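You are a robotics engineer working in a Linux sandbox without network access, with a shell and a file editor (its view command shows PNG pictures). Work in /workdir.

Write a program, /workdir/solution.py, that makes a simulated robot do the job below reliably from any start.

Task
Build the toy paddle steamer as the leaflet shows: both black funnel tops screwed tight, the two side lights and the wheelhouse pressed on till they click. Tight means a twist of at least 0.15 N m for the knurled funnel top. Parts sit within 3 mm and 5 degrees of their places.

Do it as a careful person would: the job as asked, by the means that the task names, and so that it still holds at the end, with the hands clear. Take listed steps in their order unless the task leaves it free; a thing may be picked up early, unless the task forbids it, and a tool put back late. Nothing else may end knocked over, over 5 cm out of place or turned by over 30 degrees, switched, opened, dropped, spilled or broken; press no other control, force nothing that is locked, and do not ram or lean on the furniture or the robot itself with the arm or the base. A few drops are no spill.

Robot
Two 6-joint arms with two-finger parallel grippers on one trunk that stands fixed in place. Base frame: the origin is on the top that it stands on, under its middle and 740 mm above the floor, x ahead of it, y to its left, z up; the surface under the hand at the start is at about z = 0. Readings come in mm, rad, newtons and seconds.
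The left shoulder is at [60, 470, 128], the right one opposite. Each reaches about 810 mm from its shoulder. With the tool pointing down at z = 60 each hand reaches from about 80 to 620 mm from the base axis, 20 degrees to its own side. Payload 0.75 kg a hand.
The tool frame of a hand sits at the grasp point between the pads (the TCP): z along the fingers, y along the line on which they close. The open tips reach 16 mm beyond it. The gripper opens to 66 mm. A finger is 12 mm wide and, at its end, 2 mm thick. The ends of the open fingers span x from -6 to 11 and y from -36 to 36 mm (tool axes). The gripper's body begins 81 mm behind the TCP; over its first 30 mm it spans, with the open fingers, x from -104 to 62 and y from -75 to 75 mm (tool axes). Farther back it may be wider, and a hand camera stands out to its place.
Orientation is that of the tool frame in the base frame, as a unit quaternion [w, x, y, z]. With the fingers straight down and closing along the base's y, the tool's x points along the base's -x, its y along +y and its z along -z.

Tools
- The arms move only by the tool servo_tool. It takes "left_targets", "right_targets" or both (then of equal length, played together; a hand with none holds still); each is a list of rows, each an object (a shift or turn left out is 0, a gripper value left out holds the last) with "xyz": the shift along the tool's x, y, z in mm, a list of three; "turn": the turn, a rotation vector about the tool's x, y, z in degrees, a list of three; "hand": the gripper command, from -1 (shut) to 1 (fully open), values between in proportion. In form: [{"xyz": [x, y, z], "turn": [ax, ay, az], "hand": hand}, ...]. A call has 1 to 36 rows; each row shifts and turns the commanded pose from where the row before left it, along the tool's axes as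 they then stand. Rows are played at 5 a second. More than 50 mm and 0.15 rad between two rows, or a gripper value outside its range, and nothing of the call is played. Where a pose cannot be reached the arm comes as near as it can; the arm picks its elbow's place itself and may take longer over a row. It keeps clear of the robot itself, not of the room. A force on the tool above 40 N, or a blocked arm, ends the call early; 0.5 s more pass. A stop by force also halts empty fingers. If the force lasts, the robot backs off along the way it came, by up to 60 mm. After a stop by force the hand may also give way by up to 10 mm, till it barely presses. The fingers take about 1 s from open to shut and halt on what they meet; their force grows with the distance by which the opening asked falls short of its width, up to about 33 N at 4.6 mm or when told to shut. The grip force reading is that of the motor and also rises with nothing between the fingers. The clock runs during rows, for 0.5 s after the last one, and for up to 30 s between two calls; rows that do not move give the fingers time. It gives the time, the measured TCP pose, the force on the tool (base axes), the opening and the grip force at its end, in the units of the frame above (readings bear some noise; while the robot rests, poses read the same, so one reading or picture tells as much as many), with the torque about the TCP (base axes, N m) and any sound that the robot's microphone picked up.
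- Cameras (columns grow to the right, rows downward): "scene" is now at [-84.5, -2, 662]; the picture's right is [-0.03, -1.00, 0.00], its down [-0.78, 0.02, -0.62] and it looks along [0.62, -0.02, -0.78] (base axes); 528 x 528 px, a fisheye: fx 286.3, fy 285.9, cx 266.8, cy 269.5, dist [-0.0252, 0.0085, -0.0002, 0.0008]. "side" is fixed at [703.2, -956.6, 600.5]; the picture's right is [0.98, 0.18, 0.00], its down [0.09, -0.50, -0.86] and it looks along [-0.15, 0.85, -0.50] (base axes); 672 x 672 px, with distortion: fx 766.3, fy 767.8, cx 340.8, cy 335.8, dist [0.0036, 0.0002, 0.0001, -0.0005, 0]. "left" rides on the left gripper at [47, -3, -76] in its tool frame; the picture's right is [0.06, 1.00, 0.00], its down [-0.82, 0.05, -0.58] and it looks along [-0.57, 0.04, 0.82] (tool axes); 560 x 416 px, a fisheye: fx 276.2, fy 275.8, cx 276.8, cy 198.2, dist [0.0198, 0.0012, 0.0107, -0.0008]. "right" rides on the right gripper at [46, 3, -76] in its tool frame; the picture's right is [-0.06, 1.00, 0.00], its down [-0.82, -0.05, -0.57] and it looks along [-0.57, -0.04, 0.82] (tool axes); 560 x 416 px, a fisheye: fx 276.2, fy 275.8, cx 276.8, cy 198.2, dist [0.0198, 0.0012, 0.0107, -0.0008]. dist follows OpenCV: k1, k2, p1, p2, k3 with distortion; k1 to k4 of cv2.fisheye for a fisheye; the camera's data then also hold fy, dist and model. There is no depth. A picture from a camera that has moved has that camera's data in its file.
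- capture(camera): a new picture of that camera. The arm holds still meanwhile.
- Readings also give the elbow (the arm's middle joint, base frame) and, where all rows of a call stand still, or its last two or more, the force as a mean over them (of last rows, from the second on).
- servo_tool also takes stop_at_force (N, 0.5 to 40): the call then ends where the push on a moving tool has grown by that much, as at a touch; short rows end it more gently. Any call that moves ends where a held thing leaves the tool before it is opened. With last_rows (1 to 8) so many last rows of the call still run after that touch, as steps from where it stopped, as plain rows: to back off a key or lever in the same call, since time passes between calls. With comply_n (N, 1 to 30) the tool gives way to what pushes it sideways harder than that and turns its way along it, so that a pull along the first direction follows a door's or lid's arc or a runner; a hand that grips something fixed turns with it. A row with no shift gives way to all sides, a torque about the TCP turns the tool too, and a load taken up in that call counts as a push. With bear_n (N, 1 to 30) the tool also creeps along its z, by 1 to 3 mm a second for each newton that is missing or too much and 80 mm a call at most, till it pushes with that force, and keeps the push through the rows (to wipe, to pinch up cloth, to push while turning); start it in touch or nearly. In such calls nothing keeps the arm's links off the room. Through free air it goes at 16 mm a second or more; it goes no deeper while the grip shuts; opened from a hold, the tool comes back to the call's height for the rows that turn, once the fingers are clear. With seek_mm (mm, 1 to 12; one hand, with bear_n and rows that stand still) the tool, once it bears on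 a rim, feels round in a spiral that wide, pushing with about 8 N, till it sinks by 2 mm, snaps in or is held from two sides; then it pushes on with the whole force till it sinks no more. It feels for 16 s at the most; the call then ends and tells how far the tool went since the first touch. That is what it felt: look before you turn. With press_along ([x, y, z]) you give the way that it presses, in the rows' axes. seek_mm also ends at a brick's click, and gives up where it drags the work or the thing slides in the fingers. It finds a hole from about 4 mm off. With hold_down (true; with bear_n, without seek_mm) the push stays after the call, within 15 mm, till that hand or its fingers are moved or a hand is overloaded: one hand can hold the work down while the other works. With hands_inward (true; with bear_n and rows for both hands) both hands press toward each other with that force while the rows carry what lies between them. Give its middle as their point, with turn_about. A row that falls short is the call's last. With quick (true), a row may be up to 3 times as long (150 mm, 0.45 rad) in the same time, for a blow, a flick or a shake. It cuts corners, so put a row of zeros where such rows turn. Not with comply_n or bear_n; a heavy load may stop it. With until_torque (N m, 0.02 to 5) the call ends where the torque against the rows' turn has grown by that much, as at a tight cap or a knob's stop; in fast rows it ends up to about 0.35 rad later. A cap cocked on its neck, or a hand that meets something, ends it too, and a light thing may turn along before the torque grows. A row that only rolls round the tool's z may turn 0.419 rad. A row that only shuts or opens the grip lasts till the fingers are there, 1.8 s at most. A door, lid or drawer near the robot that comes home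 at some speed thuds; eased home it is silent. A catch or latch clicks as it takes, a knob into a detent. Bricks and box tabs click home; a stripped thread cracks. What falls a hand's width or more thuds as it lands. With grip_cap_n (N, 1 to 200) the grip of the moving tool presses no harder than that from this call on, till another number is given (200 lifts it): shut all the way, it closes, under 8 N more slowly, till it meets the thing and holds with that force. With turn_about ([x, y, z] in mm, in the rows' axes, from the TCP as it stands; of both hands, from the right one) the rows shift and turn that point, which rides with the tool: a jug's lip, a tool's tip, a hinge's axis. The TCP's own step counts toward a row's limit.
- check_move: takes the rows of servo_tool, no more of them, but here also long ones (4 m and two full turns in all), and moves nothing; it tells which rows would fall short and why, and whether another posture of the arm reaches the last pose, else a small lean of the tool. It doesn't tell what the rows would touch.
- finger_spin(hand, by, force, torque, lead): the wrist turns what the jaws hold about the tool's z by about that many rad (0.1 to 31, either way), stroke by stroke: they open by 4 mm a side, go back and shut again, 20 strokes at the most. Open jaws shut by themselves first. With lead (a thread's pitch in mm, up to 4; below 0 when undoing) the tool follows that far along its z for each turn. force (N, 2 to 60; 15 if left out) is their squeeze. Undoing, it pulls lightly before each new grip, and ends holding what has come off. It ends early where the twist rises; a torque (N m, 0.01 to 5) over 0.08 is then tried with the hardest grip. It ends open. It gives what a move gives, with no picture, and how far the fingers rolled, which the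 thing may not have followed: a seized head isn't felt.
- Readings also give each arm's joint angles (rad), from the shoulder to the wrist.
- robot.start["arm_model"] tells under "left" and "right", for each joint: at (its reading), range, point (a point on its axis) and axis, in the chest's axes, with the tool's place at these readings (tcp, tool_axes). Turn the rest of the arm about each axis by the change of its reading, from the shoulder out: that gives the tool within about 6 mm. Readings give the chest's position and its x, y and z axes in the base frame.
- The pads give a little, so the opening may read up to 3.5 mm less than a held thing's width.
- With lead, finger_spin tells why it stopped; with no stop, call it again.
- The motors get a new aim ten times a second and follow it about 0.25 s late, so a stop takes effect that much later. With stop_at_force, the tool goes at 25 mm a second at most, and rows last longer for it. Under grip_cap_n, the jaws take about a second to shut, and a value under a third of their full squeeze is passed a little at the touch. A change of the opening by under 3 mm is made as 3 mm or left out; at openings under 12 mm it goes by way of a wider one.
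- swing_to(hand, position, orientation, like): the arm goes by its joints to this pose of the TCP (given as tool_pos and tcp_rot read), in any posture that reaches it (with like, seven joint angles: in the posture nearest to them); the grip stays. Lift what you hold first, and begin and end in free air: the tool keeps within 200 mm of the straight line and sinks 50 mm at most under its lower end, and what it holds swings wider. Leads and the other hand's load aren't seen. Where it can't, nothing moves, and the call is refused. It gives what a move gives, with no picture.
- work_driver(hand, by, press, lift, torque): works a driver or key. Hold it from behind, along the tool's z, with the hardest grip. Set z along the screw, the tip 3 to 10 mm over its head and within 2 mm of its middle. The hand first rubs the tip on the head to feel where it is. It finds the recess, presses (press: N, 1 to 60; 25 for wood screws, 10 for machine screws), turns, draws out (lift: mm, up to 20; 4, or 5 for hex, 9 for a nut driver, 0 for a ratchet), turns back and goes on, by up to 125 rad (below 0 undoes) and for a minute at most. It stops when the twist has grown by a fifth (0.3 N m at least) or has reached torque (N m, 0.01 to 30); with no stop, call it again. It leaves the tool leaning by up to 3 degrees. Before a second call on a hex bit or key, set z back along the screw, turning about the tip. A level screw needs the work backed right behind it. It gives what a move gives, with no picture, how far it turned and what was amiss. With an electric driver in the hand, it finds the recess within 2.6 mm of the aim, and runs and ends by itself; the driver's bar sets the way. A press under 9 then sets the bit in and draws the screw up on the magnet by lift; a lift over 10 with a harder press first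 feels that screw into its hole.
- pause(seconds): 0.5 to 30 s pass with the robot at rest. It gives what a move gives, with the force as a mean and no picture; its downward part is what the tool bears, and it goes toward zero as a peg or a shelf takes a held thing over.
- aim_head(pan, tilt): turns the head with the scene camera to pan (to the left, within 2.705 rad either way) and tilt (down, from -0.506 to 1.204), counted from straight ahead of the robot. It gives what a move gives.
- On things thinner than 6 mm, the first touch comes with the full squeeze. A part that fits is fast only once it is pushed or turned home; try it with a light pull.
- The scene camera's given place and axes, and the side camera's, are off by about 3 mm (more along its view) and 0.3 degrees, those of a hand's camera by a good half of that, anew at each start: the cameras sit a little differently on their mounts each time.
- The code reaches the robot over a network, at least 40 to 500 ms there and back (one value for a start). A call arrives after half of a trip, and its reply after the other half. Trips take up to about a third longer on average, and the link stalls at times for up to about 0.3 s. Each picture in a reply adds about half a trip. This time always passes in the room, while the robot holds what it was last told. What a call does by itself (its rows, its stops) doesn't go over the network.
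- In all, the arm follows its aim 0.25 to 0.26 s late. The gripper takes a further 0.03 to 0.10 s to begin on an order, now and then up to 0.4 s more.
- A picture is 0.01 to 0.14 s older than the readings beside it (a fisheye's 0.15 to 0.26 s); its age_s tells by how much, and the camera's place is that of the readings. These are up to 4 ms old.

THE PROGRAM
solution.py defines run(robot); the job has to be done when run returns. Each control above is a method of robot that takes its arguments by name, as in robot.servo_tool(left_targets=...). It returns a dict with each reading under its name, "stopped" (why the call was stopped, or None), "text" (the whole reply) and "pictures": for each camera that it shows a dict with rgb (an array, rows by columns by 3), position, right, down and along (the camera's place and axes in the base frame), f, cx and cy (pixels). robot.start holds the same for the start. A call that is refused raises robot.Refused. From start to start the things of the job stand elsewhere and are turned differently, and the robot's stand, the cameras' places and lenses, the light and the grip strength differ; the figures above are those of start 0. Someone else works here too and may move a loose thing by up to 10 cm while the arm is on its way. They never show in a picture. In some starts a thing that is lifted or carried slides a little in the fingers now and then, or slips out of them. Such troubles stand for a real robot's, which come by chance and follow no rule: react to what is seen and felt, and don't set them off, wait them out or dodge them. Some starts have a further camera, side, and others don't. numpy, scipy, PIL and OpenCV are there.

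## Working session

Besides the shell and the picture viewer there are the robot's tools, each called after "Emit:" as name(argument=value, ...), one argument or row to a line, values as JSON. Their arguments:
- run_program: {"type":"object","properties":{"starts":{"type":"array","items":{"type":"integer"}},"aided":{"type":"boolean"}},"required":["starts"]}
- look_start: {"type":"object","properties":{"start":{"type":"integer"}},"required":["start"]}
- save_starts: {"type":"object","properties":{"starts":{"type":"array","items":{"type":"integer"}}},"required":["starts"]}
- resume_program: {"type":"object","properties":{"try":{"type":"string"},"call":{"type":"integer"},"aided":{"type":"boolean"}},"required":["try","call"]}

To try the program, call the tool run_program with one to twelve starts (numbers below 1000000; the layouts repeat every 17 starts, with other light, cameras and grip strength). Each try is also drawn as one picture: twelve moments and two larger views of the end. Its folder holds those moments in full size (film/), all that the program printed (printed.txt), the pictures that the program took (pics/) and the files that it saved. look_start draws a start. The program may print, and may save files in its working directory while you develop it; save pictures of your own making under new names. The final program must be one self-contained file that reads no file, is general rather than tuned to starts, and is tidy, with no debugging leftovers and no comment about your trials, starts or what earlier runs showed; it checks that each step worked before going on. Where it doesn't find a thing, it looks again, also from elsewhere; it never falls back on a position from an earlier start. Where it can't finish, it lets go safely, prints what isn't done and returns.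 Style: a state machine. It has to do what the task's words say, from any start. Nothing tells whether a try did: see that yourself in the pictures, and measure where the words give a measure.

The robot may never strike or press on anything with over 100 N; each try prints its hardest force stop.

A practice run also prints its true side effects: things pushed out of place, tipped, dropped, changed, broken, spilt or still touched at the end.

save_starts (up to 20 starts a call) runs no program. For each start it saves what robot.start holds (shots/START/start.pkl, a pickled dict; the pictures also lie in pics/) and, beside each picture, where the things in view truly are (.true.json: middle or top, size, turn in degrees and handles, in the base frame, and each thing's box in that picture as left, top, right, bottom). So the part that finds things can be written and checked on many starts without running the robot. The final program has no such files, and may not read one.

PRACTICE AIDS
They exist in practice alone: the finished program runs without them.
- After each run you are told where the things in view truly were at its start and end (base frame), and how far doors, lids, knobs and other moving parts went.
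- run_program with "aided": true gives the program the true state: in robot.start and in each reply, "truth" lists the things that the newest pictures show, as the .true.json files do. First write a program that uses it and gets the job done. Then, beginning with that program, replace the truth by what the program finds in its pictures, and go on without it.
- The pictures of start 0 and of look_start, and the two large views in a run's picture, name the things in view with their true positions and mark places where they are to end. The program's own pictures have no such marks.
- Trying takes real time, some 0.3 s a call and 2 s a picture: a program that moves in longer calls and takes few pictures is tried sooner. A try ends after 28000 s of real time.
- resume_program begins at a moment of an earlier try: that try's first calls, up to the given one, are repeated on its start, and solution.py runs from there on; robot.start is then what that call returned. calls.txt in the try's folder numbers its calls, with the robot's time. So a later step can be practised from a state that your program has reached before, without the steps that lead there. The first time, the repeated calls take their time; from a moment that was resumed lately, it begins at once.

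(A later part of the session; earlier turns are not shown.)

```bash
cd /workdir; cat src/i_world.py src/j_plan.py src/k_harbour.py
```

```text
# ---------------------------------------------------------------------------
# The world as the robot knows it
# ---------------------------------------------------------------------------

class World:
    def __init__(self, start):
        self.belief = Belief()
        self.arms = [Arm(self.belief, name, start) for name in ("left", "right")]
        self.head = Frame(self.belief, sigma=sigmas(3.5, 0.006))
        self.things = {name: Thing(self.belief, name, kind) for name, kind in THINGS.items()}
        self.hull = self.things["hull"]
        self.gains = {}

    def other(self, arm):
        return self.arms[self.arms[0] is arm]

    def known(self, *left_out):
        return [thing for thing in self.things.values()
                if thing.found and thing not in left_out and (self.hull.found or not thing.rides_on(self.hull))]

    def family(self, thing):
        """A thing and all that rides on it."""
        return [thing] + [other for other in self.things.values() if other.found and other.rides_on(thing)]

    def body(self, thing):
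        return [(member.kind.shape, inverse(thing.pose()) @ member.pose()) for member in self.family(thing)]

    def placed(self, *left_out):
        return [thing.placed() for thing in self.known(*left_out)]

    def seat(self, step):
        """Where a step's part belongs, even if the part that carries it is not on the boat yet."""
        base = self.things[step.base]
        if base is self.hull or base.rides_on(self.hull):
            return base.pose() @ step.seat
        return self.seat(next(earlier for earlier in STEPS if earlier.part == step.base)) @ step.seat

    def seated(self, step):
        """Whether a step's part is where it belongs."""
        thing, seat = self.things[step.part], self.seat(step)
        twists = [difference(thing.pose(), seat @ same) for same in thing.kind.same]
        axis = min(between(thing.pose()[:3, 2], (seat @ same)[:3, 2]) for same in thing.kind.same)
        return norm(twists[0][:3]) < 2.5 and axis < 0.07 and min(norm(twist[3:]) for twist in twists) < 0.16

    def likely_place(self, thing):
        """Where a thing was last, or else the middle of the tray for things of its size."""
        if thing.pose()[:3, 3].any():
            return np.r_[apply(thing.pose(), thing.kind.shape.centre)[:2], 15]
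        tray = self.things["big tray" if thing.kind.large or thing.kind in (BOILER, WHEEL) else "small tray"]
        return np.r_[tray.pose()[:2, 3], 15] if tray.found and thing is not self.hull else np.array([500.0, 0, 15])

    def arm_shapes(self):
        return [pair for arm in self.arms for pair in arm.placed()]

    def floor(self, place):
        """The height of the table, tray or boat on which something at this place would lie."""
        trays = [thing.placed() for thing in self.known() if thing.kind in TRAYS]
        boat = [thing.placed() for thing in self.known() if thing in self.family(self.hull)]
        rays = unit(np.array([(x, y, -1000.0) for x in (-7, 0, 7) for y in (-7, 0, 7)]))
        tray, boat = (1000 - np.minimum(Hits(below, np.r_[place[:2], 1000], rays).depth, 1000) for below in (trays, boat))
        return np.median(np.maximum(np.minimum(tray, TRAY_FLOOR), boat))

    def view(self, name, data):
        """Takes in a picture from the head's camera or a hand's."""
        picture = Picture(data)
        arm = next((arm for arm in self.arms if arm.name == name), None)
        if arm:
            arm.note_pose(picture.read_pose @ inverse(arm.mount))
            camera = arm.camera
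        else:
            camera = self.head
            camera.put(None, picture.read_pose, sigmas(3.5, 0.006))
        gain, weight = self.gains.get(name, (np.ones(3), 0))
        new_gain, new_weight = picture.cast(camera.pose(), gain)
        self.gains[name] = gain + (new_gain - gain) * new_weight / (weight + new_weight), min(weight + new_weight, 8)
        picture.balance(self.gains[name][0])
        view = View(self, camera, picture)
        if arm and not arm.calibrated and arm.width > FULL_OPENING - 0.5:
            view.calibrate(arm)
        return view


# ---------------------------------------------------------------------------
# Planning: postures, paths, grips and places to set things down
# ---------------------------------------------------------------------------

HAND_RADII = BALLS[:, 3] + np.interp(-BALLS[:, 2], (-5, 80), (0, 4))
BODY_RADII = np.r_[HAND_RADII, LINK_RADII]
PARKED = solve(pose((300, 0, 110)) @ DOWN)
LIFT, DRAW_IN = np.array([0, -1, 0, 0, 1, 0]), np.array([0, -1, 1, 0, 0, 0])
ASCENTS, DETOURS = (0, 35, 70, 110, 160), np.array([(0, 0), (0.15, 0), (0, 0.35), (0.2, 0.5), (0.4, 0.8)])
SPARE_TO_TAKE, SPARE_TO_LEAVE = 14.0, 9.0
WORST_COST, RESTAGING_COST = 9.0, 3.5


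def opened(width, spare):
    return np.minimum(width + spare, FULL_OPENING)


def awkwardness(arm, q, care=0):
    """How little the arm likes these postures; infinite where it cannot take them.

    Work that needs care is best done upright, with no load on the soft roll joint of the forearm.
    """
    lean = np.arccos(np.clip(-chain(q + arm.joints.offset)[6][..., 2, 2], -1, 1))
    cost = ((np.maximum(0.8 - q[..., 2], 0) / 0.25) ** 2 + (0.6 + care) * q[..., 3] ** 2 + (q[..., 5] / 3) ** 2
            + (np.maximum(0.7 - q[..., 4], 0) / 0.3) ** 2 + (np.maximum(q[..., 4] - 1.9, 0) / 0.15) ** 2
            + (np.maximum(np.abs(q[..., 5]) - 2.6, 0) / 0.2) ** 2 + (1.8 + care / 2) * lean ** 2)
    return np.where(arm.reaches(q), cost, np.inf)


def crowding(gap):
    """The cost of the gaps that the balls of a hand leave; infinite where they touch."""
    return np.where(gap.min(-1) > 0.8, np.minimum(0.25 * np.exp(-np.maximum(gap, 0) / 2.5).sum(-1), 4), np.inf)


def densely(corners, spacing=7.0):
    """Postures along straight lines between the corners, about so many mm apart."""
    legs = [np.linspace(a, b, 2 + int(norm((b - a) * (600, 600, 400, 250, 250, 120)) / spacing))[1:]
            for a, b in zip(corners, corners[1:])]
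    return np.vstack([corners[0]] + legs)


def ascent(arm, q, height):
    """Postures that raise the tool straight up, and lean it outward where the arm would not reach."""
    T = arm.frames(q)[2]
    axis = unit(np.cross(T[:3, 3] - arm.shoulder[:3, 3], UP))
    heights, leans = np.meshgrid(np.linspace(0, height, 1 + int(np.ceil(height / 15))), np.arange(0, 1, 0.02), indexing="ij")
    options = arm.angles(nudged(T, np.concatenate([heights[..., None] * UP, leans[..., None] * axis], -1)))
    able = options[..., 2] > min(0.7, q[2]) - 0.01
    postures = options[np.arange(len(options)), able.argmax(1)]
    return np.vstack([q, postures[arm.reaches(postures) & able.any(1)]])


class Carry:
    """How to take a thing, and where to set it down on the way if it cannot go straight to its seat."""

    def __init__(self, arm, thing, costs, onward, stop=None):
        total = costs + onward
        same, number = np.unravel_index(total.argmin(), total.shape)
        self.arm, self.thing, self.stop, self.cost = arm, thing, stop, total.min()
        self.grip, self.width = thing.kind.same[same] @ thing.kind.grips[number], thing.kind.widths[number]


class Planner:
    """Chooses the cheapest moves; when restless, as after a failure, it blurs the costs to find others."""

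    def __init__(self, world):
        self.world = world
        self.restless, self.random = 0, np.random.default_rng(0)

    def balls(self, arm, q, opening):
        return np.concatenate([apply(arm.frames(q)[2], hand_centres(opening)), arm.link_centres(q)], -2)

    def gaps(self, centres, radii, placed, most=12.0):
        return np.minimum(gaps(placed, centres, radii, most), centres[..., 2] - radii)

    def rate(self, arm, stages, opening, placed, care=0):
        """The cost of each of many moves that lead the tool through the stages."""
        q = arm.angles(np.array(stages))
        cost = awkwardness(arm, q, care).max(0)
        opening = np.broadcast_to(opening, cost.shape)
        able = cost < WORST_COST
        centres = self.balls(arm, q[:, able], opening[able])
        cost[able] += crowding(self.gaps(centres, BODY_RADII, placed).min(0))
        return np.where(able, cost + self.restless * self.random.random(cost.shape) ** 0.3, np.inf)

    def rate_visits(self, arm, thing, tools, opening, rise, care):
        """The cost of backing off from each tool pose, and of rising from it."""
        stages = [tools, backed(tools, 20), backed(tools, thing.kind.hover), raised(tools, rise / 2), raised(tools, rise)]
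        return self.rate(arm, stages, opening, self.world.placed(thing), care)

    def grip_costs(self, arm, thing, T, spare, rise, care=0):
        """The costs of a thing's grips when it is at a pose, for each of its poses that look the same."""
        kind = thing.kind
        opening = opened(kind.widths, spare)
        own = gaps([(kind.shape, np.eye(4))], apply(kind.grips, hand_centres(opening)), HAND_RADII)
        tools = (T @ kind.same)[:, None] @ kind.grips
        return self.rate_visits(arm, thing, tools, opening, rise, care) + np.where(own.min(1) > 1, kind.dislikes / 2, np.inf)

    def rise(self, thing):
        """How far a thing has to be lifted to be clear of whatever it lies in."""
        heights = np.arange(0, 150, 5.0)
        points = apply(raised(thing.pose(), heights), thing.kind.probes)
        near = gaps(self.world.placed(thing), points, 0).min(1) < 9
        return max(25.0, heights[near].max(initial=0) + 5)

    def seat_costs(self, arm, step):
        """The least cost of seating a step's part, for each of its grips."""
        thing, seat = self.world.things[step.part], self.world.seat(step)
        costs = np.min([self.grip_costs(arm, thing, raised(seat, drop), SPARE_TO_LEAVE, step.slide + 12 - drop, step.care).min(0)
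                        + drop / 8 for drop in {0, step.drop / 2, step.drop}], 0)
        return np.where((thing.kind.grips[:, 2, 2] < -0.999) | (step.fastening != SCREWED), costs, np.inf)

    def stops(self, thing):
        """Poses in which a thing could be set down for a new grip: near either arm, and between them."""
        x, y = grid(np.arange(330, 620, 20), np.arange(-700, 701, 20))
        reach = np.array([np.hypot(x - arm.shoulder[0, 3], y - arm.shoulder[1, 3]) for arm in self.world.arms])
        way = np.hypot(x - thing.pose()[0, 3], y - thing.pose()[1, 3])
        found = []
        for rest in thing.kind.rests:
            for yaw in [0] if thing.kind.round and rest[2, 2] > 0.5 else rad(np.arange(0, 360, 45)):
                poses = pose(np.c_[x, y, 0 * x]) @ turn(2, yaw) @ rest
                probes = thing.kind.probes[::1 + len(thing.kind.probes) // 25]
                room = gaps(self.world.placed(thing), apply(poses, probes), 0, 60.0).min(1)
                for unhandy in (*np.abs(reach - 400), reach.max(0)):
                    cost = np.where(room > 20, 0.3 * unhandy + 0.05 * way - room, np.inf)
                    found += [poses[cost.argmin()]] * bool(cost.min() < np.inf)
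        return found

    def carry(self, step):
        """The first leg of the cheapest way to bring a step's part to its seat; None if there is none."""
        arms, thing = self.world.arms, self.world.things[step.part]
        here = [self.grip_costs(arm, thing, thing.pose(), SPARE_TO_TAKE, self.rise(thing)) for arm in arms]
        seat = np.array([self.seat_costs(arm, step) for arm in arms])
        options = [Carry(arm, thing, here[n], seat[n]) for n, arm in enumerate(arms)]
        if min(option.cost for option in options) > RESTAGING_COST + 1 and seat.min() < np.inf and thing.kind != MAST:
            stops = self.stops(thing)
            there = np.array([[self.grip_costs(arm, thing, stop, SPARE_TO_TAKE, 25).min(0) + (stop[2, 2] < 0.5) / 2
                               for arm in arms] for stop in stops])
            onward = (there + seat).min((1, 2))
            onward = np.minimum(onward, ((there[:, None] + there).min((2, 3)) + onward).min(1) + RESTAGING_COST)
            options += [Carry(arm, thing, here[n], there[k, n] + onward[k] + RESTAGING_COST, stop)
                        for k, stop in enumerate(stops) for n, arm in enumerate(arms)]
        best = min(options, key=lambda option: option.cost)
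        return best if best.cost < np.inf else None

    def placings(self, arm, goals, rise, care):
        """Of poses for the held thing and their costs, the few that suit the hand best."""
        thing = arm.held
        poses = np.array([T @ same for T, _ in goals for same in thing.kind.same])
        costs = self.rate_visits(arm, thing, poses @ inverse(thing.local), opened(arm.width, SPARE_TO_LEAVE), rise, care)
        costs += np.repeat([cost for _, cost in goals], len(thing.kind.same))
        return poses[np.argsort(costs)[:min(6, np.isfinite(costs).sum())]]

    def viewpoint(self, point, distance, tried=(), arms=None):
        """An arm and a tool pose for a clear look at a point, unlike the camera places already tried."""
        best = np.inf, None, None
        placed = self.world.placed()
        for arm in arms or self.world.arms:
            swing, lean, far = grid(rad(np.arange(-60, 61, 20)), rad(np.arange(0, 56, 9)), distance * np.array([1, 1.3]))
            azimuth = heading(point - arm.shoulder[:3, 3]) + swing
            tools = backed(pose(point) @ turn(2, azimuth) @ turn(1, -lean) @ DOWN, far)
            q = arm.angles(tools)
            eyes = (tools @ arm.camera.local)[:, :3, 3]
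            cost = awkwardness(arm, q) + far / distance
            cost += np.where(self.gaps(self.balls(arm, q, FULL_OPENING), BODY_RADII, placed, 25.0).min(1) > 20, 0, np.inf)
            for eye in tried:
                cost += 4 * np.exp(-(np.linalg.norm(eyes - eye, axis=1) / 70) ** 2)
            for k in np.flatnonzero(cost < np.inf):
                sight = point - eyes[k]
                cost[k] += 3 * (Hits(placed, eyes[k], unit(sight)[None]).depth[0] < norm(sight) - 40)
            if cost.min() < best[0]:
                best = cost.min(), arm, tools[cost.argmin()]
        return best[1:]

    def path(self, arm, goal, opening):
        """Postures, one for each row, that take an arm and its load to a goal; slow where it is tight."""
        world = self.world
        load = [arm.held] if arm.held else []
        placed = world.placed(*load) + world.other(arm).placed()
        floor = 40 if world.things["mast"].found else 100
        radii = np.r_[BODY_RADII, np.full(sum(len(thing.kind.probes) for thing in load), 2.0)]
        lowest = np.where(radii > 30, 0, radii + floor)
        best = -np.inf, None
        for up, down, detour in sorted(zip(*grid(ASCENTS, ASCENTS, range(len(DETOURS)))), key=lambda k: np.dot(k, (1, 1, 60))):
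            up, down = (densely(ascent(arm, q, height)) for q, height in ((arm.q, up), (goal, down)))
            aside = np.clip(np.array([up[-1], down[-1]]) + DETOURS[detour] @ [LIFT, DRAW_IN], LOWEST - 0.05, HIGHEST)
            q = np.vstack([up, densely([up[-1], *aside, down[-1]]), down[::-1]])
            tools = arm.frames(q)[2]
            centres = np.concatenate([self.balls(arm, q, opening)]
                                     + [apply(tools @ thing.local, thing.kind.probes) for thing in load], 1)
            clear = gaps(placed, centres, radii, 60.0).min(1)
            gap = np.minimum(clear, (centres[..., 2] - lowest).min(1))
            steps = np.linalg.norm(np.diff(centres, axis=0), axis=2).max(1)
            way = np.r_[0, np.cumsum(steps)]
            needed = np.minimum(18, np.minimum(gap[0] + 0.15 * way, gap[-1] + 0.15 * (way[-1] - way)) - 2.5)
            upright = np.r_[:len(up), -len(down):0]
            needed[upright] = np.minimum(needed[upright], 4)
            margin = (gap - needed).min()
            if margin > best[0] and clear.min() > min(3, clear[0], clear[-1]) - 2.5:
                best = margin, q, tools, steps / (9 + 0.6 * np.maximum(gap[1:], 0))
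            if best[0] >= 0:
                break
        if best[0] < -12:
            return None
        _, q, tools, rows = best
        turns = np.linalg.norm(rotvec(tools[1:, :3, :3] @ np.swapaxes(tools[:-1, :3, :3], 1, 2)), axis=1)
        clock = np.r_[0, np.cumsum(np.maximum(rows, turns / 0.125) + 1e-6)]
        ticks = np.linspace(0, clock[-1], 2 + int(clock[-1]))[1:]
        return np.array([np.interp(ticks, clock, angles) for angles in q.T]).T


# ---------------------------------------------------------------------------
# Where the hull should lie for the arms to work on it, and how to move it there
# ---------------------------------------------------------------------------

STATION_SPACING = np.array([12, 12, rad(6)])
MOVING_COST, TOWING_HEIGHT = 2.5, 16.0


def footprint():
    half = np.array([(-153, 0), (-153, 24), (-143, 42), (-88, 50), (80, 50), (117, 43), (140, 33), (165, 16), (175, 0)])
    side = np.vstack([np.linspace(a, b, 2 + int(norm(b - a) / 14)) for a, b in zip(half, half[1:])])
    return np.pad(np.unique(mirrored(side), axis=0), ((0, 0), (0, 1)))


FOOTPRINT = footprint()


class Harbour:
    """The free table round the hull."""

    def __init__(self, world):
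        self.world = world
        self.now = station(world.hull.pose())
        xs, ys = np.arange(0, 900, 3), np.arange(-750, 751, 3)
        points = np.stack(grid(xs, ys, (3, 16, 30)), -1).reshape(len(xs), len(ys), 3, 3)
        self.free = gaps(world.placed(*world.family(world.hull)), points.astype(float), 0).min(2)

    def room(self, stations):
        cells = np.rint((apply(station_poses(stations), FOOTPRINT)[..., :2] + (0, 750)) / 3).astype(int)
        cells = np.clip(cells, 0, np.subtract(self.free.shape, 1))
        return self.free[cells[..., 0], cells[..., 1]].min(-1)

    def hindrance(self, arm, points, leans):
        """How much the furniture is in the way of an arm that reaches for each point."""
        _, first, back = np.unique(points[:, :2] // 20 @ (1000, 1), return_index=True, return_inverse=True)
        points, leans = points[first], leans[first]
        tools = pose(points) @ turn(2, heading(points - arm.shoulder[:3, 3])) @ turn(1, -leans) @ DOWN
        furniture = [thing.placed() for thing in self.world.known() if thing.kind in FURNITURE]
        gap = gaps(furniture, arm.link_centres(arm.angles(tools)), LINK_RADII).min(1)
        return np.clip(4 - gap / 3, 0, 14)[back]

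    def step_costs(self, stations, step):
        """About how hard a step is with the hull at each station, by how far the hand would have to lean."""
        world, thing = self.world, self.world.things[step.part]
        pinch = (thing.kind.grips[thing.kind.dislikes.argmin()] @ pose((PAD_MIDDLE, 0, 13)))[:3, 3]
        seated = apply(inverse(world.hull.pose()) @ world.seat(step), pinch)
        points = apply(station_poses(stations), seated[None])[:, 0]
        wrist_height = seated[2] + max(step.slide + 12, HULL.hover) + 85
        upright_reach = np.sqrt(588 ** 2 - wrist_height ** 2) - 15 * (step.fastening == SCREWED)
        costs = []
        for arm in world.arms:
            out = points - arm.shoulder[:3, 3]
            beyond = np.maximum(np.hypot(out[:, 0], out[:, 1]) - upright_reach, 0)
            share = np.abs(np.cos(heading(out) - stations[:, 2])) if thing.kind.large else 1
            cost = (beyond / {SCREWED: 5, PRESSED: 60}.get(step.fastening, 10 + 85 * share)) ** 2
            foreign = thing.found and thing.pose()[1, 3] * arm.side < 0
            costs.append(cost + self.hindrance(arm, points + 13 * UP, np.minimum(beyond / HAND, 1))
                         + foreign * RESTAGING_COST * (10 if thing.kind is MAST else 2))
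        return np.min(costs, 0)

    def costs(self, stations, steps):
        """The steps of the present stage count in full, the next one most."""
        stage = HULL_STEPS if steps[0] in HULL_STEPS else TOPSIDE_STEPS
        costs = [self.step_costs(stations, step) for step in steps]
        return 0.3 * costs[0] + sum(np.minimum(cost, 14) if step in stage else 0.15 * np.minimum(cost, 6)
                                    for step, cost in zip(steps, costs))

    def course(self, steps):
        """Hull poses that lead to a much better station for the steps; None if there is none."""
        if self.costs(self.now[None], steps)[0] < MOVING_COST:
            return None
        spans = [np.arange(round((low - at) / spacing), round((high - at) / spacing) + 1) for at, spacing, low, high
                 in zip(self.now, STATION_SPACING, (min(230, self.now[0]), min(-360, self.now[1])),
                        (max(620, self.now[0]), max(360, self.now[1])))]
        cells = np.stack(grid(*spans, np.arange(60)), -1)
        stations = self.now + cells * STATION_SPACING
        room = np.concatenate([self.room(part) for part in np.array_split(stations, 20)])
        start = np.abs(cells).sum(1).argmin()
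        passable = room > min(4, room[start] - 1)
        numbers = np.where(passable, np.arange(len(cells)), -1).reshape(len(spans[0]), len(spans[1]), 60)
        numbers = np.pad(numbers, ((1, 1), (1, 1), (0, 0)), constant_values=-1)
        toll = 1 + (np.maximum(16 - room, 0) / 4) ** 2
        edges = []
        for move in np.stack(grid(*[(-1, 0, 1)] * 3), -1)[:13]:
            others = np.roll(numbers, move, (0, 1, 2))
            a, b = (v[(numbers >= 0) & (others >= 0)] for v in (numbers, others))
            edges.append((norm(move * STATION_SPACING * (1, 1, 150)) * (toll[a] + toll[b]) / 2, a, b))
        lengths, a, b = map(np.concatenate, zip(*edges))
        graph = coo_matrix((lengths, (a, b)), shape=(len(cells), len(cells)))
        ways, before = dijkstra(graph, directed=False, indices=start, return_predecessors=True)
        ends = np.flatnonzero(ways < np.inf)
        costs = self.costs(stations[ends], steps) + ways[ends] / 500 + MOVING_COST * (ends != start)
        route = [ends[costs.argmin()]]
        while route[-1] != start:
            route.append(before[route[-1]])
        if len(route) == 1:
            return None
        course = stations[route[::-1]]
        course[:, 2] = np.unwrap(course[:, 2])
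        for _ in range(6):
            smooth = (course[:-2] + 2 * course[1:-1] + course[2:]) / 4
            better = self.room(smooth) >= np.minimum(self.room(course[1:-1]), 12)
            course[1:-1][better] = smooth[better]
        return station_poses(course)

    def towing(self, planner, course):
        """The grip that can follow the course farthest, and the part of the course that it follows."""
        world = self.world
        thing, others = world.hull, world.placed(*world.family(world.hull))
        best = np.inf, None, None
        for arm in world.arms:
            costs = planner.grip_costs(arm, thing, thing.pose(), SPARE_TO_TAKE, 25)[0]
            able = np.flatnonzero(costs < np.inf)
            tools = course[:, None] @ thing.kind.grips[able]
            along = planner.rate(arm, [tools, raised(tools, TOWING_HEIGHT)], opened(thing.kind.widths[able], SPARE_TO_LEAVE), others)
            leaving = awkwardness(arm, arm.angles(backed(tools, HULL.hover)))
            left = np.arange(len(course))[::-1, None]
            totals = np.maximum(np.maximum.accumulate(along), leaving) + 0.4 * left + 3 * (left > 0)
            totals[:2] = np.inf
            onward = np.full(len(costs), np.inf)
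            onward[able] = totals.min(0)
            carry = Carry(arm, thing, costs[None], onward)
            if carry.cost < best[0]:
                best = carry.cost, carry, course[:1 + totals[:, (costs + onward)[able].argmin()].argmin()]
        return best[1:]
```

```bash
cd /workdir; cat src/l_drive.py
```

```text
# ---------------------------------------------------------------------------
# Moving an arm whose joints sag and stick
# ---------------------------------------------------------------------------

MOST_ROWS = 36
TIP = np.array([PAD_MIDDLE, 0, 16])


class Setback(Exception):
    """Something did not go as planned; the job takes stock and tries again."""


class NoPath(Setback):
    pass


def play(q):
    """How far each joint may stay behind its aim before it moves; more where it bears more."""
    reach = np.linalg.norm(chain(q)[6][..., :2, 3], axis=-1)
    return (np.multiply.outer(np.maximum(reach - 300, 0), [0, 0.0275, 0.013, 0, 0, 0]) + [5.7, 6, 4.5, 1.5, 1.5, 2.5]) / 1000


def sag(q):
    """How far the aim has to lead the joints for the arm's own weight."""
    return play(q) * [0, -1, -1, 0, 0, 0] + [0, -0.007, -0.0045, 0, 0.001, 0]


def rows_through(aims):
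    """Rows for servo_tool that lead through joint angles, split where they would be too long."""
    poses = chain(aims)[6]
    rows = []
    for k, move in enumerate(inverse(poses[:-1]) @ poses[1:]):
        count = 1 + int(max(norm(move[:3, 3]) / 47, norm(rotvec(move[:3, :3])) / 0.14))
        part = chain(np.linspace(aims[k], aims[k + 1], count + 1))[6]
        rows += [{"xyz": T[:3, 3].tolist(), "turn": np.degrees(rotvec(T[:3, :3])).tolist()}
                 for T in inverse(part[:-1]) @ part[1:]]
    return rows


class Drive:
    """Commands one arm. A joint follows its aim with a bias, and with some play on each change of direction."""

    def __init__(self, robot, world, arm):
        self.robot, self.world, self.arm = robot, world, arm
        self.aim, self.aim_known = arm.q, False
        self.bias, self.edge = np.zeros(6), np.zeros(6)
        self.force, self.heard = np.zeros(3), ""

    def call(self, control, **arguments):
        try:
            reply = getattr(self.robot, control)(**arguments)
        except self.robot.Refused as refusal:
            raise Setback(str(refusal))
        for arm in self.world.arms:
            arm.note(reply)
        self.force = np.array(reply[self.arm.name + "_ft_force"])
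        self.heard += str(reply.get("sound", ""))
        if reply["stopped"] or control == "finger_spin":
            self.aim, self.aim_known = self.arm.q, False
        return reply

    def servo(self, rows, **options):
        for first in range(0, len(rows), MOST_ROWS):
            targets = {self.arm.name + "_targets": rows[first:first + MOST_ROWS]}
            stopped = self.call("servo_tool", **targets, **options)["stopped"]
            if stopped:
                raise Setback(stopped)

    def command(self, aims, opening=None, **options):
        rows = rows_through(np.vstack([self.aim, aims]))
        if opening is not None:
            rows[0]["hand"] = 2 * float(opening) / FULL_OPENING - 1
        self.servo(rows, **options)
        self.aim = aims[-1]

    def fingers(self, opening):
        self.servo([{"hand": 2 * float(opening) / FULL_OPENING - 1}])

    def lead(self, q):
        return q + sag(q) + self.bias + self.edge * play(q)

    def learn_bias(self, gain):
        self.bias = self.bias + gain * (self.aim - self.lead(self.arm.q))

    def fix_aim(self):
        """Sets the arm's aim outright; rows only ever shift it."""
        aim = self.lead(self.arm.q)
        T = self.arm.shoulder @ chain(aim)[6]
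        x, y, z, w = Rotation.from_matrix(T[:3, :3]).as_quat().tolist()
        self.call("swing_to", hand=self.arm.name, position=T[:3, 3].tolist(), orientation=[w, x, y, z],
                  like=self.arm.readings)
        self.aim, self.aim_known = aim, True

    def travel(self, path, opening=None):
        """Goes through free air along postures, one for each row."""
        moves = np.diff(np.vstack([self.arm.q, path]), axis=0)
        edges = np.clip(moves / 0.02, -0.7, 0.7)
        self.edge = edges[-1]
        self.command(path + sag(path) + self.bias + edges * play(path), opening)
        self.learn_bias(0.3)

    def slide(self, T, pace=8.0, opening=None, free=True, **options):
        """Moves the tool in a straight line to a pose, by so many mm a row."""
        arm = self.arm
        start = arm.tool.pose()
        twist = difference(T, start)
        shares = np.linspace(0, 1, 2 + int(max(norm(twist[:3]), 100 * norm(twist[3:])) / pace))[1:]
        path = arm.angles(nudged(start, np.outer(shares, twist)))
        if np.abs(path[-1] - arm.q).max() > 1.2:
            raise Setback("a straight move would flip the wrist")
        change = path[-1] - arm.q
        self.edge = np.where(np.abs(change) > 0.2 * play(arm.q), np.sign(change), self.edge)
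        self.command(self.lead(path), opening, **options)
        if free:
            self.learn_bias(0.5)

    def miss(self, T, point):
        """How far a point that rides with the tool is from its place at a pose; sideways counts most."""
        now = self.arm.tool.pose()
        off = apply(T, point) - apply(now, point)
        return max(norm(off[:2]), abs(off[2]) / 3, 35 * norm(difference(T, now)[3:]))

    def settle(self, T, tolerance, point=TIP, tries=6):
        """Corrects the tool's pose till it is within a tolerance; the wrist alone makes the finest moves."""
        arm = self.arm
        for attempt in range(tries):
            if self.miss(T, point) < tolerance * (1 + 0.12 * attempt):
                break
            now = arm.tool.pose()
            off = apply(T, point) - apply(now, point)
            wrist = self.jacobian(apply(now, point))[:, 3:5]
            turns = np.linalg.solve(wrist[:2].T @ wrist[:2] + 400 * np.eye(2), wrist[:2].T @ off[:2])
            twist = wrist @ turns
            rest = max(norm(off[:2] - twist[:2]), abs(off[2] - twist[2]) / 3,
                       35 * norm(difference(T, now)[3:] - twist[3:]))
            if rest < 0.85 * tolerance:
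                self.command((self.aim + np.r_[0, 0, 0, turns, 0])[None])
            else:
                self.slide(T)

    def jacobian(self, point):
        """How each joint moves a point that rides with the tool."""
        arm = self.arm
        frames = [pose(-point) @ arm.base.local @ T for T in chain(arm.q + arm.joints.offset)]
        return joint_twists(frames)

    def give(self):
        """By how many mm the tool yields to one newton from below."""
        return (self.jacobian(self.arm.tool.pose()[:3, 3])[2] ** 2 / STIFFNESS).sum()

    def push(self, point, force, rows=2):
        """Leans straight down on a point of whatever the hand touches, by aiming each joint past its place."""
        q = self.arm.q
        strain = -force * self.jacobian(point)[2] / STIFFNESS
        self.edge = np.where(np.abs(strain) > 0.2 * play(q), np.sign(strain), 0)
        self.command(np.linspace(self.aim, self.lead(q) + strain, rows + 1)[1:])
```

```bash
cd /workdir; cat src/m_job.py; cat w/fake.py; cat w/core.py; cat w/build.py
```

```text
# ---------------------------------------------------------------------------
# The job: a state machine whose states are methods, each returning the next
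# ---------------------------------------------------------------------------

HEAD_AIMS = [(0, 0.85), (0.45, 0.8), (-0.45, 0.8), (0, 1.1)]
MOST_TRIES, MOST_SETBACKS = 10, 40
PECKS = (0, 0, 1.2, -1.2, 2.4, -2.4, 0.6, -0.6, 1.8, -1.8, 3.5, -3.5)


class Job:
    def __init__(self, robot):
        self.robot = robot
        self.world = World(robot.start)
        self.planner = Planner(self.world)
        self.drives = {arm: Drive(robot, self.world, arm) for arm in self.world.arms}
        self.todo = list(STEPS)
        self.tries = self.tows = self.setbacks = 0
        self.carry = self.course = None
        self.eyes = []

    def run(self, state):
        while state:
            try:
                state = state()
            except Setback:
                state = self.recover

    @property
    def step(self):
        return self.todo[0]

    @property
    def part(self):
        return self.world.things[self.step.part]

    @property
    def arm(self):
        return self.carry.arm

    @property
    def drive(self):
        return self.drives[self.arm]

    # Moving and looking

    def go(self, arm, goal, opening=None):
        """Takes an arm to a posture, after parking the other one."""
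        if goal is not PARKED:
            self.park(self.world.other(arm))
        path = self.planner.path(arm, goal, max(arm.width, opening or 0))
        if path is None:
            raise NoPath("no free path")
        self.drives[arm].travel(path, opening)

    def park(self, arm):
        if norm(arm.q - PARKED) > 0.2:
            self.go(arm, PARKED)
        if not self.drives[arm].aim_known:
            self.drives[arm].fix_aim()

    def go_to(self, arm, T, opening=None):
        self.go(arm, arm.angles(T), opening)

    def look(self, arm):
        self.drives[arm].call("pause", seconds=0.5)
        view = self.world.view(arm.name, self.robot.capture(camera=arm.name)["pictures"][arm.name])
        view.take_stock(arm)
        return view

    def look_at(self, point, distance):
        """Looks at a point with an empty hand, from somewhere else than the last times."""
        arm, T = self.planner.viewpoint(point, distance, self.eyes)
        if arm is None:
            return None
        self.eyes.append((T @ arm.camera.local)[:3, 3])
        try:
            self.go_to(arm, T, FULL_OPENING)
        except NoPath:
            return None
        return self.look(arm)

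    def look_around(self):
        """Parks the arms, and looks from the head for the hull and the furniture."""
        world = self.world
        wanted = [thing for thing in world.things.values() if thing.kind in FURNITURE + (HULL,)]
        for arm in world.arms:
            self.park(arm)
        drive = self.drives[world.arms[0]]
        for pan, tilt in HEAD_AIMS:
            drive.call("aim_head", pan=pan, tilt=tilt)
            drive.call("pause", seconds=0.5)
            view = world.view("scene", self.robot.capture(camera="scene")["pictures"]["scene"])
            view.follow_all(wanted)
            world.hull.found = view.saw(world.hull)
            view.discover(wanted)
            if not world.hull.found and world.hull.pose()[:3, 3].any():
                view.hunt(world.hull)
            if all(thing.found for thing in wanted):
                break

    def search(self, wanted):
        """Looks over the table, nearest first to where the things should be, till they are all found."""
        world = self.world
        x, y = grid(np.arange(230, 680, 110), np.arange(-680, 681, 170))
        spots = np.c_[x, y, np.full(len(x), 10.0)]
        spots = spots[gaps([thing.placed() for thing in world.known() if thing.kind in (EASEL, BIN)], spots, 0) > 15]
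        visited = np.zeros((0, 3))
        for _ in range(40):
            missing = [thing for thing in wanted if not thing.found]
            if not missing:
                break
            likely = world.likely_place(missing[0])
            choices = np.vstack([likely, spots])
            visits = (np.linalg.norm(choices[:, None] - visited, axis=2) < 50).sum(1)
            visited = np.vstack([visited, choices[(np.linalg.norm(choices - likely, axis=1) + 90 * visits ** 2).argmin()]])
            self.look_at(visited[-1], 170 + 0.8 * missing[0].kind.shape.radius)

    # States

    def survey(self):
        """Lifts the hands aside, and finds everything on the table."""
        for arm, drive in self.drives.items():
            drive.travel(densely([arm.q, arm.q + 0.3 * LIFT, PARKED + 0.15 * LIFT, PARKED], 45)[1:], FULL_OPENING)
            drive.fix_aim()
        self.look_around()
        if not self.world.things["easel"].found:
            return self.finish
        self.search([thing for thing in self.world.things.values() if thing.kind not in FURNITURE])
        return self.choose

    def choose(self):
        """Takes up the leaflet's next step, moving the hull first if it lies badly."""
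        world = self.world
        if not self.todo or self.tries >= MOST_TRIES:
            return self.finish
        self.tries += 1
        self.planner.restless = np.clip(self.tries - 3, 0, 3)
        if not world.hull.found:
            self.look_around()
        self.search([world.hull, self.part])
        if not (world.hull.found and self.part.found):
            return self.finish
        if self.tows < 3:
            self.course = Harbour(world).course(self.todo)
            if self.course is not None:
                return self.tow
        return self.inspect

    def tow(self):
        """Carries the hull along its course, just off the table."""
        hull = self.world.hull
        self.tows += 1
        carry, course = Harbour(self.world).towing(self.planner, self.course)
        if carry is None:
            return self.inspect
        self.carry, self.tries = carry, self.tries - 1
        arm, drive = self.arm, self.drive
        self.grasp()
        hold = inverse(arm.tool.pose()) @ hull.pose()
        hull.put(arm.tool, hold, sigmas(1, 0.01))
        tools = course @ inverse(hold)
        try:
            drive.slide(raised(arm.tool.pose(), TOWING_HEIGHT), 4)
            drive.settle(raised(tools[0], TOWING_HEIGHT), 2, tries=2)
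            drive.travel(densely([arm.q, *arm.angles(raised(tools[1:], TOWING_HEIGHT))], 14)[1:])
            drive.settle(raised(tools[-1], 6), 2, tries=2)
        finally:
            lowered = raised(arm.tool.pose(), -2 - hull.pose()[2, 3])
            hull.put(None, station_poses(station(hull.pose())), sigmas((6, 6, 0.3), (0.003, 0.003, 0.1)))
            drive.slide(lowered, 3, free=False)
        self.let_go()
        self.look(arm)
        return self.choose

    def inspect(self):
        """Has a good look at the part, and plans how to carry it."""
        part = self.part
        view = self.look_at(apply(part.pose(), part.kind.shape.centre), 120 + 0.7 * part.kind.shape.radius)
        if view and part.found:
            view.reconsider(part)
        if not (view and view.saw(part)):
            part.found = part.found and self.tries % 3 != 0
            return self.choose
        self.carry = self.planner.carry(self.step)
        return self.take if self.carry else self.choose

    def grasp(self):
        """Closes the hand on the thing to be carried, if it is still where it was."""
        arm, drive, carry, thing = self.arm, self.drive, self.carry, self.carry.thing
        planned = thing.pose() @ carry.grip
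        self.go_to(arm, backed(planned, thing.kind.hover), FULL_OPENING)
        seen = self.look(arm).saw(thing)
        twist = difference(thing.pose() @ carry.grip, planned)
        if not seen or norm(twist[:3]) > 12 or norm(twist[3:]) > 0.2:
            raise Setback("the thing is not where it was")
        target = thing.pose() @ carry.grip
        drive.slide(backed(target, 18), opening=opened(carry.width, SPARE_TO_TAKE))
        drive.settle(backed(target, 18), 1.5)
        drive.slide(target, 5)
        drive.settle(target, 0.9, tries=4)
        drive.fingers(0)
        if abs(arm.width + 1.5 - carry.width) > 4.5:
            raise Setback("the fingers did not close on the thing")

    def take(self):
        """Picks the part up."""
        arm, part = self.arm, self.part
        rise = self.planner.rise(part)
        self.grasp()
        hold = inverse(arm.tool.pose()) @ part.pose()
        pinch = apply(hold @ self.carry.grip, TIP)
        part.put(arm.tool, pose((0, -pinch[1], 0)) @ hold, sigmas((1, 0.4, 1), 0.025))
        arm.held = part
        self.drive.slide(raised(arm.tool.pose(), rise))
        return self.insert if self.carry.stop is None else self.set_down

    def bring(self, goals, rise, care=0):
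        """Carries the held part to hang over one of its goals, and returns that goal."""
        arm = self.arm
        for goal in self.planner.placings(arm, goals, rise, care):
            with suppress(NoPath):
                self.go_to(arm, raised(goal, rise) @ inverse(arm.held.local))
                return goal
        raise Setback("the part cannot be placed with this grip")

    def check_hold(self):
        """Looks at the held part, which may have slipped in the fingers."""
        arm, part = self.arm, self.arm.held
        if arm.width < self.carry.width - 6:
            raise Setback("the part has left the fingers")
        part.loosen(sigmas((0.3, 0.1, 0.3), (0.005, 0.03, 0.005)))
        part.loosen(sigmas((0, 0, 0.8), 0), arm.tool.pose()[:3, :3].T)
        return self.look(arm)

    def let_go(self):
        arm = self.arm
        self.drive.fingers(opened(arm.width + 1.5, SPARE_TO_LEAVE))
        arm.held = None
        self.drive.slide(backed(arm.tool.pose(), self.carry.thing.kind.hover), 7)

    def set_down(self):
        """Sets the part down on the table, to take it again with a better grip."""
        arm, part = self.arm, self.part
        stops = [(stop, RESTAGING_COST) for stop in self.planner.stops(part)]
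        goal = self.bring(stops + [(self.carry.stop, 0)] * (self.carry.stop is not None), 25)
        self.check_hold()
        self.drive.slide(raised(goal, 5) @ inverse(part.local))
        self.drive.settle(raised(goal, 5) @ inverse(part.local), 1.5, tries=2)
        self.drive.slide(raised(goal, -1.5) @ inverse(part.local), 3, free=False)
        part.put(None, goal, resting_sigmas(part.kind, goal, 3))
        self.let_go()
        self.look(arm)
        return self.choose

    def insert(self):
        """Lowers the part to its seat; where it lands on a rim, it is lifted and tried a little to one side."""
        drive, step = self.drive, self.step
        seat = self.world.seat(step)
        goals = [(raised(seat, drop), drop / 8) for drop in sorted({0, step.drop / 2, step.drop})]
        goal = self.bring(goals, step.slide + 14, step.care)
        self.drop = goal[2, 3] - seat[2, 3]
        self.fit = inverse(seat) @ raised(goal, -self.drop)
        end = self.drop + {PRESSED: 0.4, SCREWED: 0.6}.get(step.fastening, 0) * step.slide
        rim = step.slide
        for peck in PECKS:
            self.line_up(rim, peck)
            if self.lower(rim, end):
                return {PRESSED: self.press, SCREWED: self.screw}.get(step.fastening, self.release)
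            rim = min(self.height(), step.slide)
            drive.slide(raised(self.arm.tool.pose(), rim + 6 - self.height()), free=False)
        raise Setback("the part does not go in")

    def tool_at(self, height):
        """The tool's pose with the held part so far above its seat."""
        return raised(self.world.seat(self.step) @ self.fit, height) @ inverse(self.part.local)

    def height(self):
        return self.part.pose()[2, 3] - self.world.seat(self.step)[2, 3]

    def line_up(self, rim, peck):
        """Looks and corrects, till the part hangs just over the rim that it has to pass.

        A peck shifts it along the line of sight, where the camera tells least.
        """
        drive, hull = self.drive, self.world.hull
        for _ in range(4):
            view = self.check_hold()
            foot = self.part.local[:3, 3]
            if not view.saw(hull) or drive.miss(self.tool_at(self.height()), foot) > 25:
                raise Setback("the boat is not where it was")
            if drive.miss(self.tool_at(rim + 6), foot) < 2.5:
                break
            drive.settle(self.tool_at(max(rim + 6, self.height() - 15)), 1.5, foot, 2)
            drive.settle(self.tool_at(rim + 6), 1.5, foot, 3)
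        sight = unit((self.part.pose() - self.arm.camera.pose())[:3, 3] * (1, 1, 0))
        target = pose(peck * sight) @ self.tool_at(rim + 2.5)
        drive.slide(target)
        drive.settle(target, 0.5, foot)

    def lower(self, rim, end):
        """Follows the part down to a height; False if it sticks on the way."""
        drive = self.drive
        wanted = max(rim - 5, end - 1.5)
        drive.slide(raised(self.arm.tool.pose(), wanted - self.height()), 3, free=False)
        while True:
            if self.height() > max(wanted + 3, end + 1.5):
                drive.push(self.part.pose()[:3, 3], 5)
            if self.height() > max(wanted + 3, end + 1.5):
                return False
            if self.height() < end + 1.5:
                return True
            wanted = max(end - 1.5, self.height() - np.clip(10 * drive.give(), 6, 20))
            drive.slide(self.tool_at(wanted), 5, free=False)

    def press(self):
        """Presses the part on, harder and harder, till it clicks."""
        drive = self.drive
        drive.heard = ""
        for force in (4, 8, 12, 16, 20, 25, 30):
            drive.push(self.part.pose()[:3, 3], force)
            if "click" in drive.heard:
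                break
        drive.push(self.part.pose()[:3, 3], 1)
        return self.release

    def screw(self):
        return self.release

    def release(self):
        """Lets go of the part at its seat."""
        step = self.step
        self.part.put(self.world.things[step.base], step.seat @ self.fit, sigmas((1, 1, 3), 0.025))
        self.world.hull.loosen(sigmas((2, 2, 0), (0, 0, 0.02)))
        self.let_go()
        return self.verify

    def verify(self):
        """Looks whether the part sits right; if it does not, it counts as a loose thing again."""
        world, part, step = self.world, self.part, self.step
        view = self.look(self.arm)
        for _ in range(3):
            if view and view.saw(part) and view.saw(world.hull) and world.seated(step):
                part.put(part.parent, step.seat @ self.fit, sigmas((0.4, 0.4, 0.3), 0.004))
                self.todo.pop(0)
                self.tries = self.tows = 0
                self.eyes = []
                return self.choose
            part.loosen(sigmas((1, 1, 3), 0.03))
            view = self.look_at(apply(part.pose(), part.kind.shape.centre), 110 + 0.5 * part.kind.shape.radius)
        part.put(None, part.pose(), sigmas(2, 0.03))
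        part.found = bool(view and view.saw(part))
        return self.choose

    def recover(self):
        """Gets the hand clear after a setback; a part that it still holds is tried again, or else set down."""
        self.setbacks += 1
        if self.setbacks > MOST_SETBACKS:
            return self.finish
        if self.carry is None:
            return self.choose
        world, arm, part = self.world, self.arm, self.arm.held
        if part and arm.width < self.carry.width - 6:
            part.put(None, part.pose(), 0)
            part.found, arm.held = False, None
        if arm.held is None:
            if arm.width < FULL_OPENING - 1:
                self.let_go()
            return self.choose
        self.tries += 1
        self.drive.slide(raised(arm.tool.pose(), self.planner.rise(part)), 5)
        if not self.look(arm).saw(world.hull):
            self.look_around()
        return self.insert if self.carry.stop is None and self.tries % 3 and world.hull.found else self.set_down

    def finish(self):
        """Sets down what is still held, takes the hands away, and tells what is left undone."""
        if self.carry and self.arm.held:
            with suppress(Setback):
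                self.set_down()
        for arm in self.world.arms:
            with suppress(Setback):
                self.park(arm)
        if self.todo:
            print("Not done:", ", ".join(step.part for step in self.todo))


def run(robot):
    job = Job(robot)
    job.run(job.survey)
# offline rehearsal: kinematic robot, the surveyed world taken as true, no pictures, no contact
import os;os.environ['OPENBLAS_NUM_THREADS']='1'
from core import *
import core,sys,tempfile
class FakeView:
    def saw(s,t): return t.found
    def reconsider(s,t): return False
    def follow(s,t,*a): return True
    def __getattr__(s,n): return lambda *a,**k: True
class Fake:
    class Refused(Exception): pass
    def __init__(s,job):
        s.job=job;s.q={a.name:a.q.copy() for a in job.world.arms};s.T={a.name:chain(job.drives[a].aim)[6] for a in job.world.arms}
        s.w={'left':66,'right':66};s.t=0;s.hits={};s.state='';s.looks=0
    def rep(s):
        r=dict(stopped=None,text='',t=s.t);DEV['t']=s.t
        for a in s.job.world.arms:
            T=a.shoulder@chain(s.q[a.name])[6];h=a.name
            r.update({h+'_tool_pos':T[:3,3],h+'_tcp_rot':np.roll(Rotation.from_matrix(T[:3,:3]).as_quat(),1),h+'_width':s.w[h],h+'_joint angles':[0]*7,h+'_ft_force':[0,0,0],h+'_torque':[0,0,0]})
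        return r
    def follow(s,a):
        h=a.name;aim=solve(s.T[h]);c=aim-sag(aim);s.q[h]=np.clip(s.q[h],c-play(aim),c+play(aim))
        w=s.job.world
        if s.state in('press','screw'): return
        mine=w.family(s.job.carry.thing) if s.job.carry and s.state in('tow','take','release','insert','set_down','recover') else []
        for th in w.known(*mine):
            g=gaps([th.placed()],s.job.planner.balls(a,s.q[h],s.w[h]),np.r_[BALLS[:,3],LINK_RADII-8]).min()
            if g<-.5: k=(s.job.todo[0].part if s.job.todo else '',s.state,th.name);s.hits[k]=min(s.hits.get(k,0),round(g,1))
    def servo_tool(s,**k):
        for a in s.job.world.arms:
            for row in k.get(a.name+'_targets',[]):
                assert norm(row.get('xyz',[0]))<50 and norm(rad(row.get('turn',[0])))<(.15 if any(row.get('turn',[0,0])[:2]) else .419)
                s.T[a.name]=s.T[a.name]@pose(row.get('xyz',[0,0,0]),rot(rad(row.get('turn',[0,0,0]))));s.t+=.2
                if 'hand' in row:
                    assert abs(row['hand'])<=1
                    s.w[a.name]=max(33*(row['hand']+1),s.job.carry.width-1.5 if row['hand']==-1 else 0)
                s.follow(a)
        s.t+=.8;return s.rep()
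    def swing_to(s,hand,position,orientation,like):
        a=[a for a in s.job.world.arms if a.name==hand][0]
        s.T[hand]=inverse(a.shoulder)@pose(position,Rotation.from_quat(np.roll(orientation,-1)).as_matrix());s.follow(a);return s.rep()
    def pause(s,**k): s.t+=1;return s.rep()
    aim_head=pause
def rehearse(f):
    job=load(f);R=Fake(job);job.robot=R;job.planner=Planner(job.world);job.setbacks=0
    for d in job.drives.values(): d.robot=R;d.bias*=0
    def look(arm): R.t+=2;R.looks+=1;return FakeView()
    job.look=look;job.look_around=lambda:None
    def screw(): return job.release
    def press(): return job.release
    job.screw=screw;job.press=press
    state=job.choose;notes=[];t0=time.time()
    while state:
        R.state=state.__name__;dlog(R.state.upper(),job.todo[0].part if job.todo else '')
        if R.state=='tow': notes.append('T')
        if R.state=='set_down': notes.append('s')
        if R.state=='insert': notes.append('%s%s%.0f'%(job.step.part.replace('aft ','a').replace('fore ','f')[:3],job.arm.name[0].upper(),job.carry.cost))
        try: state=state()
        except Setback as e: notes.append('[%s: %s]'%(R.state,e));state=job.recover
    print(f.split('/')[-2],'t %.0f looks %d cpu %.0f'%(R.t,R.looks,time.time()-t0),' '.join(notes),R.hits or '',flush=True)
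if __name__=='__main__':
    if '-v' in sys.argv: core.VERBOSE[0]=True
    for d in sys.argv[1:]:
        if d!='-v': rehearse(d if d.endswith('pkl') else sorted(glob.glob(f'/workdir/runs/{d}/s*_choose.pkl'))[0])
import glob,os
for _f in sorted(glob.glob('/workdir/src/[a-z]_*.py'))+['/workdir/w/dev.py']:
    exec(compile(open(_f).read(),os.path.basename(_f),'exec'))
np.set_printoptions(precision=2,suppress=True,linewidth=200)
VERBOSE=[False]
def dlog(*a):
    if VERBOSE[0]: print(*a)
def load(f):
    return load_job(zlib.decompress(open(f,'rb').read()),None)[0]
def calls(run):
    out=[];f=open(run+'/calls.pkl','rb')
    while True:
        try: out.append(pickle.load(f))
        except EOFError: return out
import json
def picture_of(run,n):
    job,_,c,_=load_job(zlib.decompress(open(f'{run}/w{n:03d}.pkl','rb').read()),None)
    cs=[x for x in calls(run) if x[0]>c]
    cap=next(x for x in cs if x[1]=='capture');name=cap[2]['camera'];data=dict(cap[3]['pictures'][name])
    for x in cs:
        if x is cap: break
        for a in job.world.arms: a.note(x[3])
    js=[f for f in sorted(glob.glob(f'{run}/pics/*_{name}.json')) if np.allclose(json.load(open(f))['position'],data['position'],atol=.06)]
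    same=[x for x in calls(run) if x[1]=='capture' and x[2]['camera']==name and np.allclose(x[3]['pictures'][name]['position'],data['position'],atol=.06)]
    k=[x[0] for x in same].index(cap[0])
    data['rgb']=cv2.imread(js[k-len(same)][:-5]+'.png')[:,:,::-1].copy()
    return job,name,data
def replay(run,n,stock=True):
    run=run if run[0] in './' else '/workdir/runs/'+run
    job,name,data=picture_of(run,n)
    view=job.world.view(name,data)
    if stock: view.take_stock(next(a for a in job.world.arms if a.name==name))
    return job,view
import glob,sys,base64
src=''.join(open(f).read() for f in sorted(glob.glob('/workdir/src/[a-z]_*.py')))
args=sys.argv[1:]
if 'final' not in args:
    src+=open('/workdir/w/dev.py').read()
    for a in args:
        if a.endswith('.pkl'): src+='\nRESUME = %r\n'%base64.b64encode(open(a,'rb').read()).decode()
        elif a.endswith('.py'): src+='\n'+open(a).read()
        else: src+='\ndef dev_stop(job, name):\n    return %s\n'%a
compile(src,'solution.py','exec');open('/workdir/solution.py','w').write(src);print(len(src.split('\n')),'lines')
```

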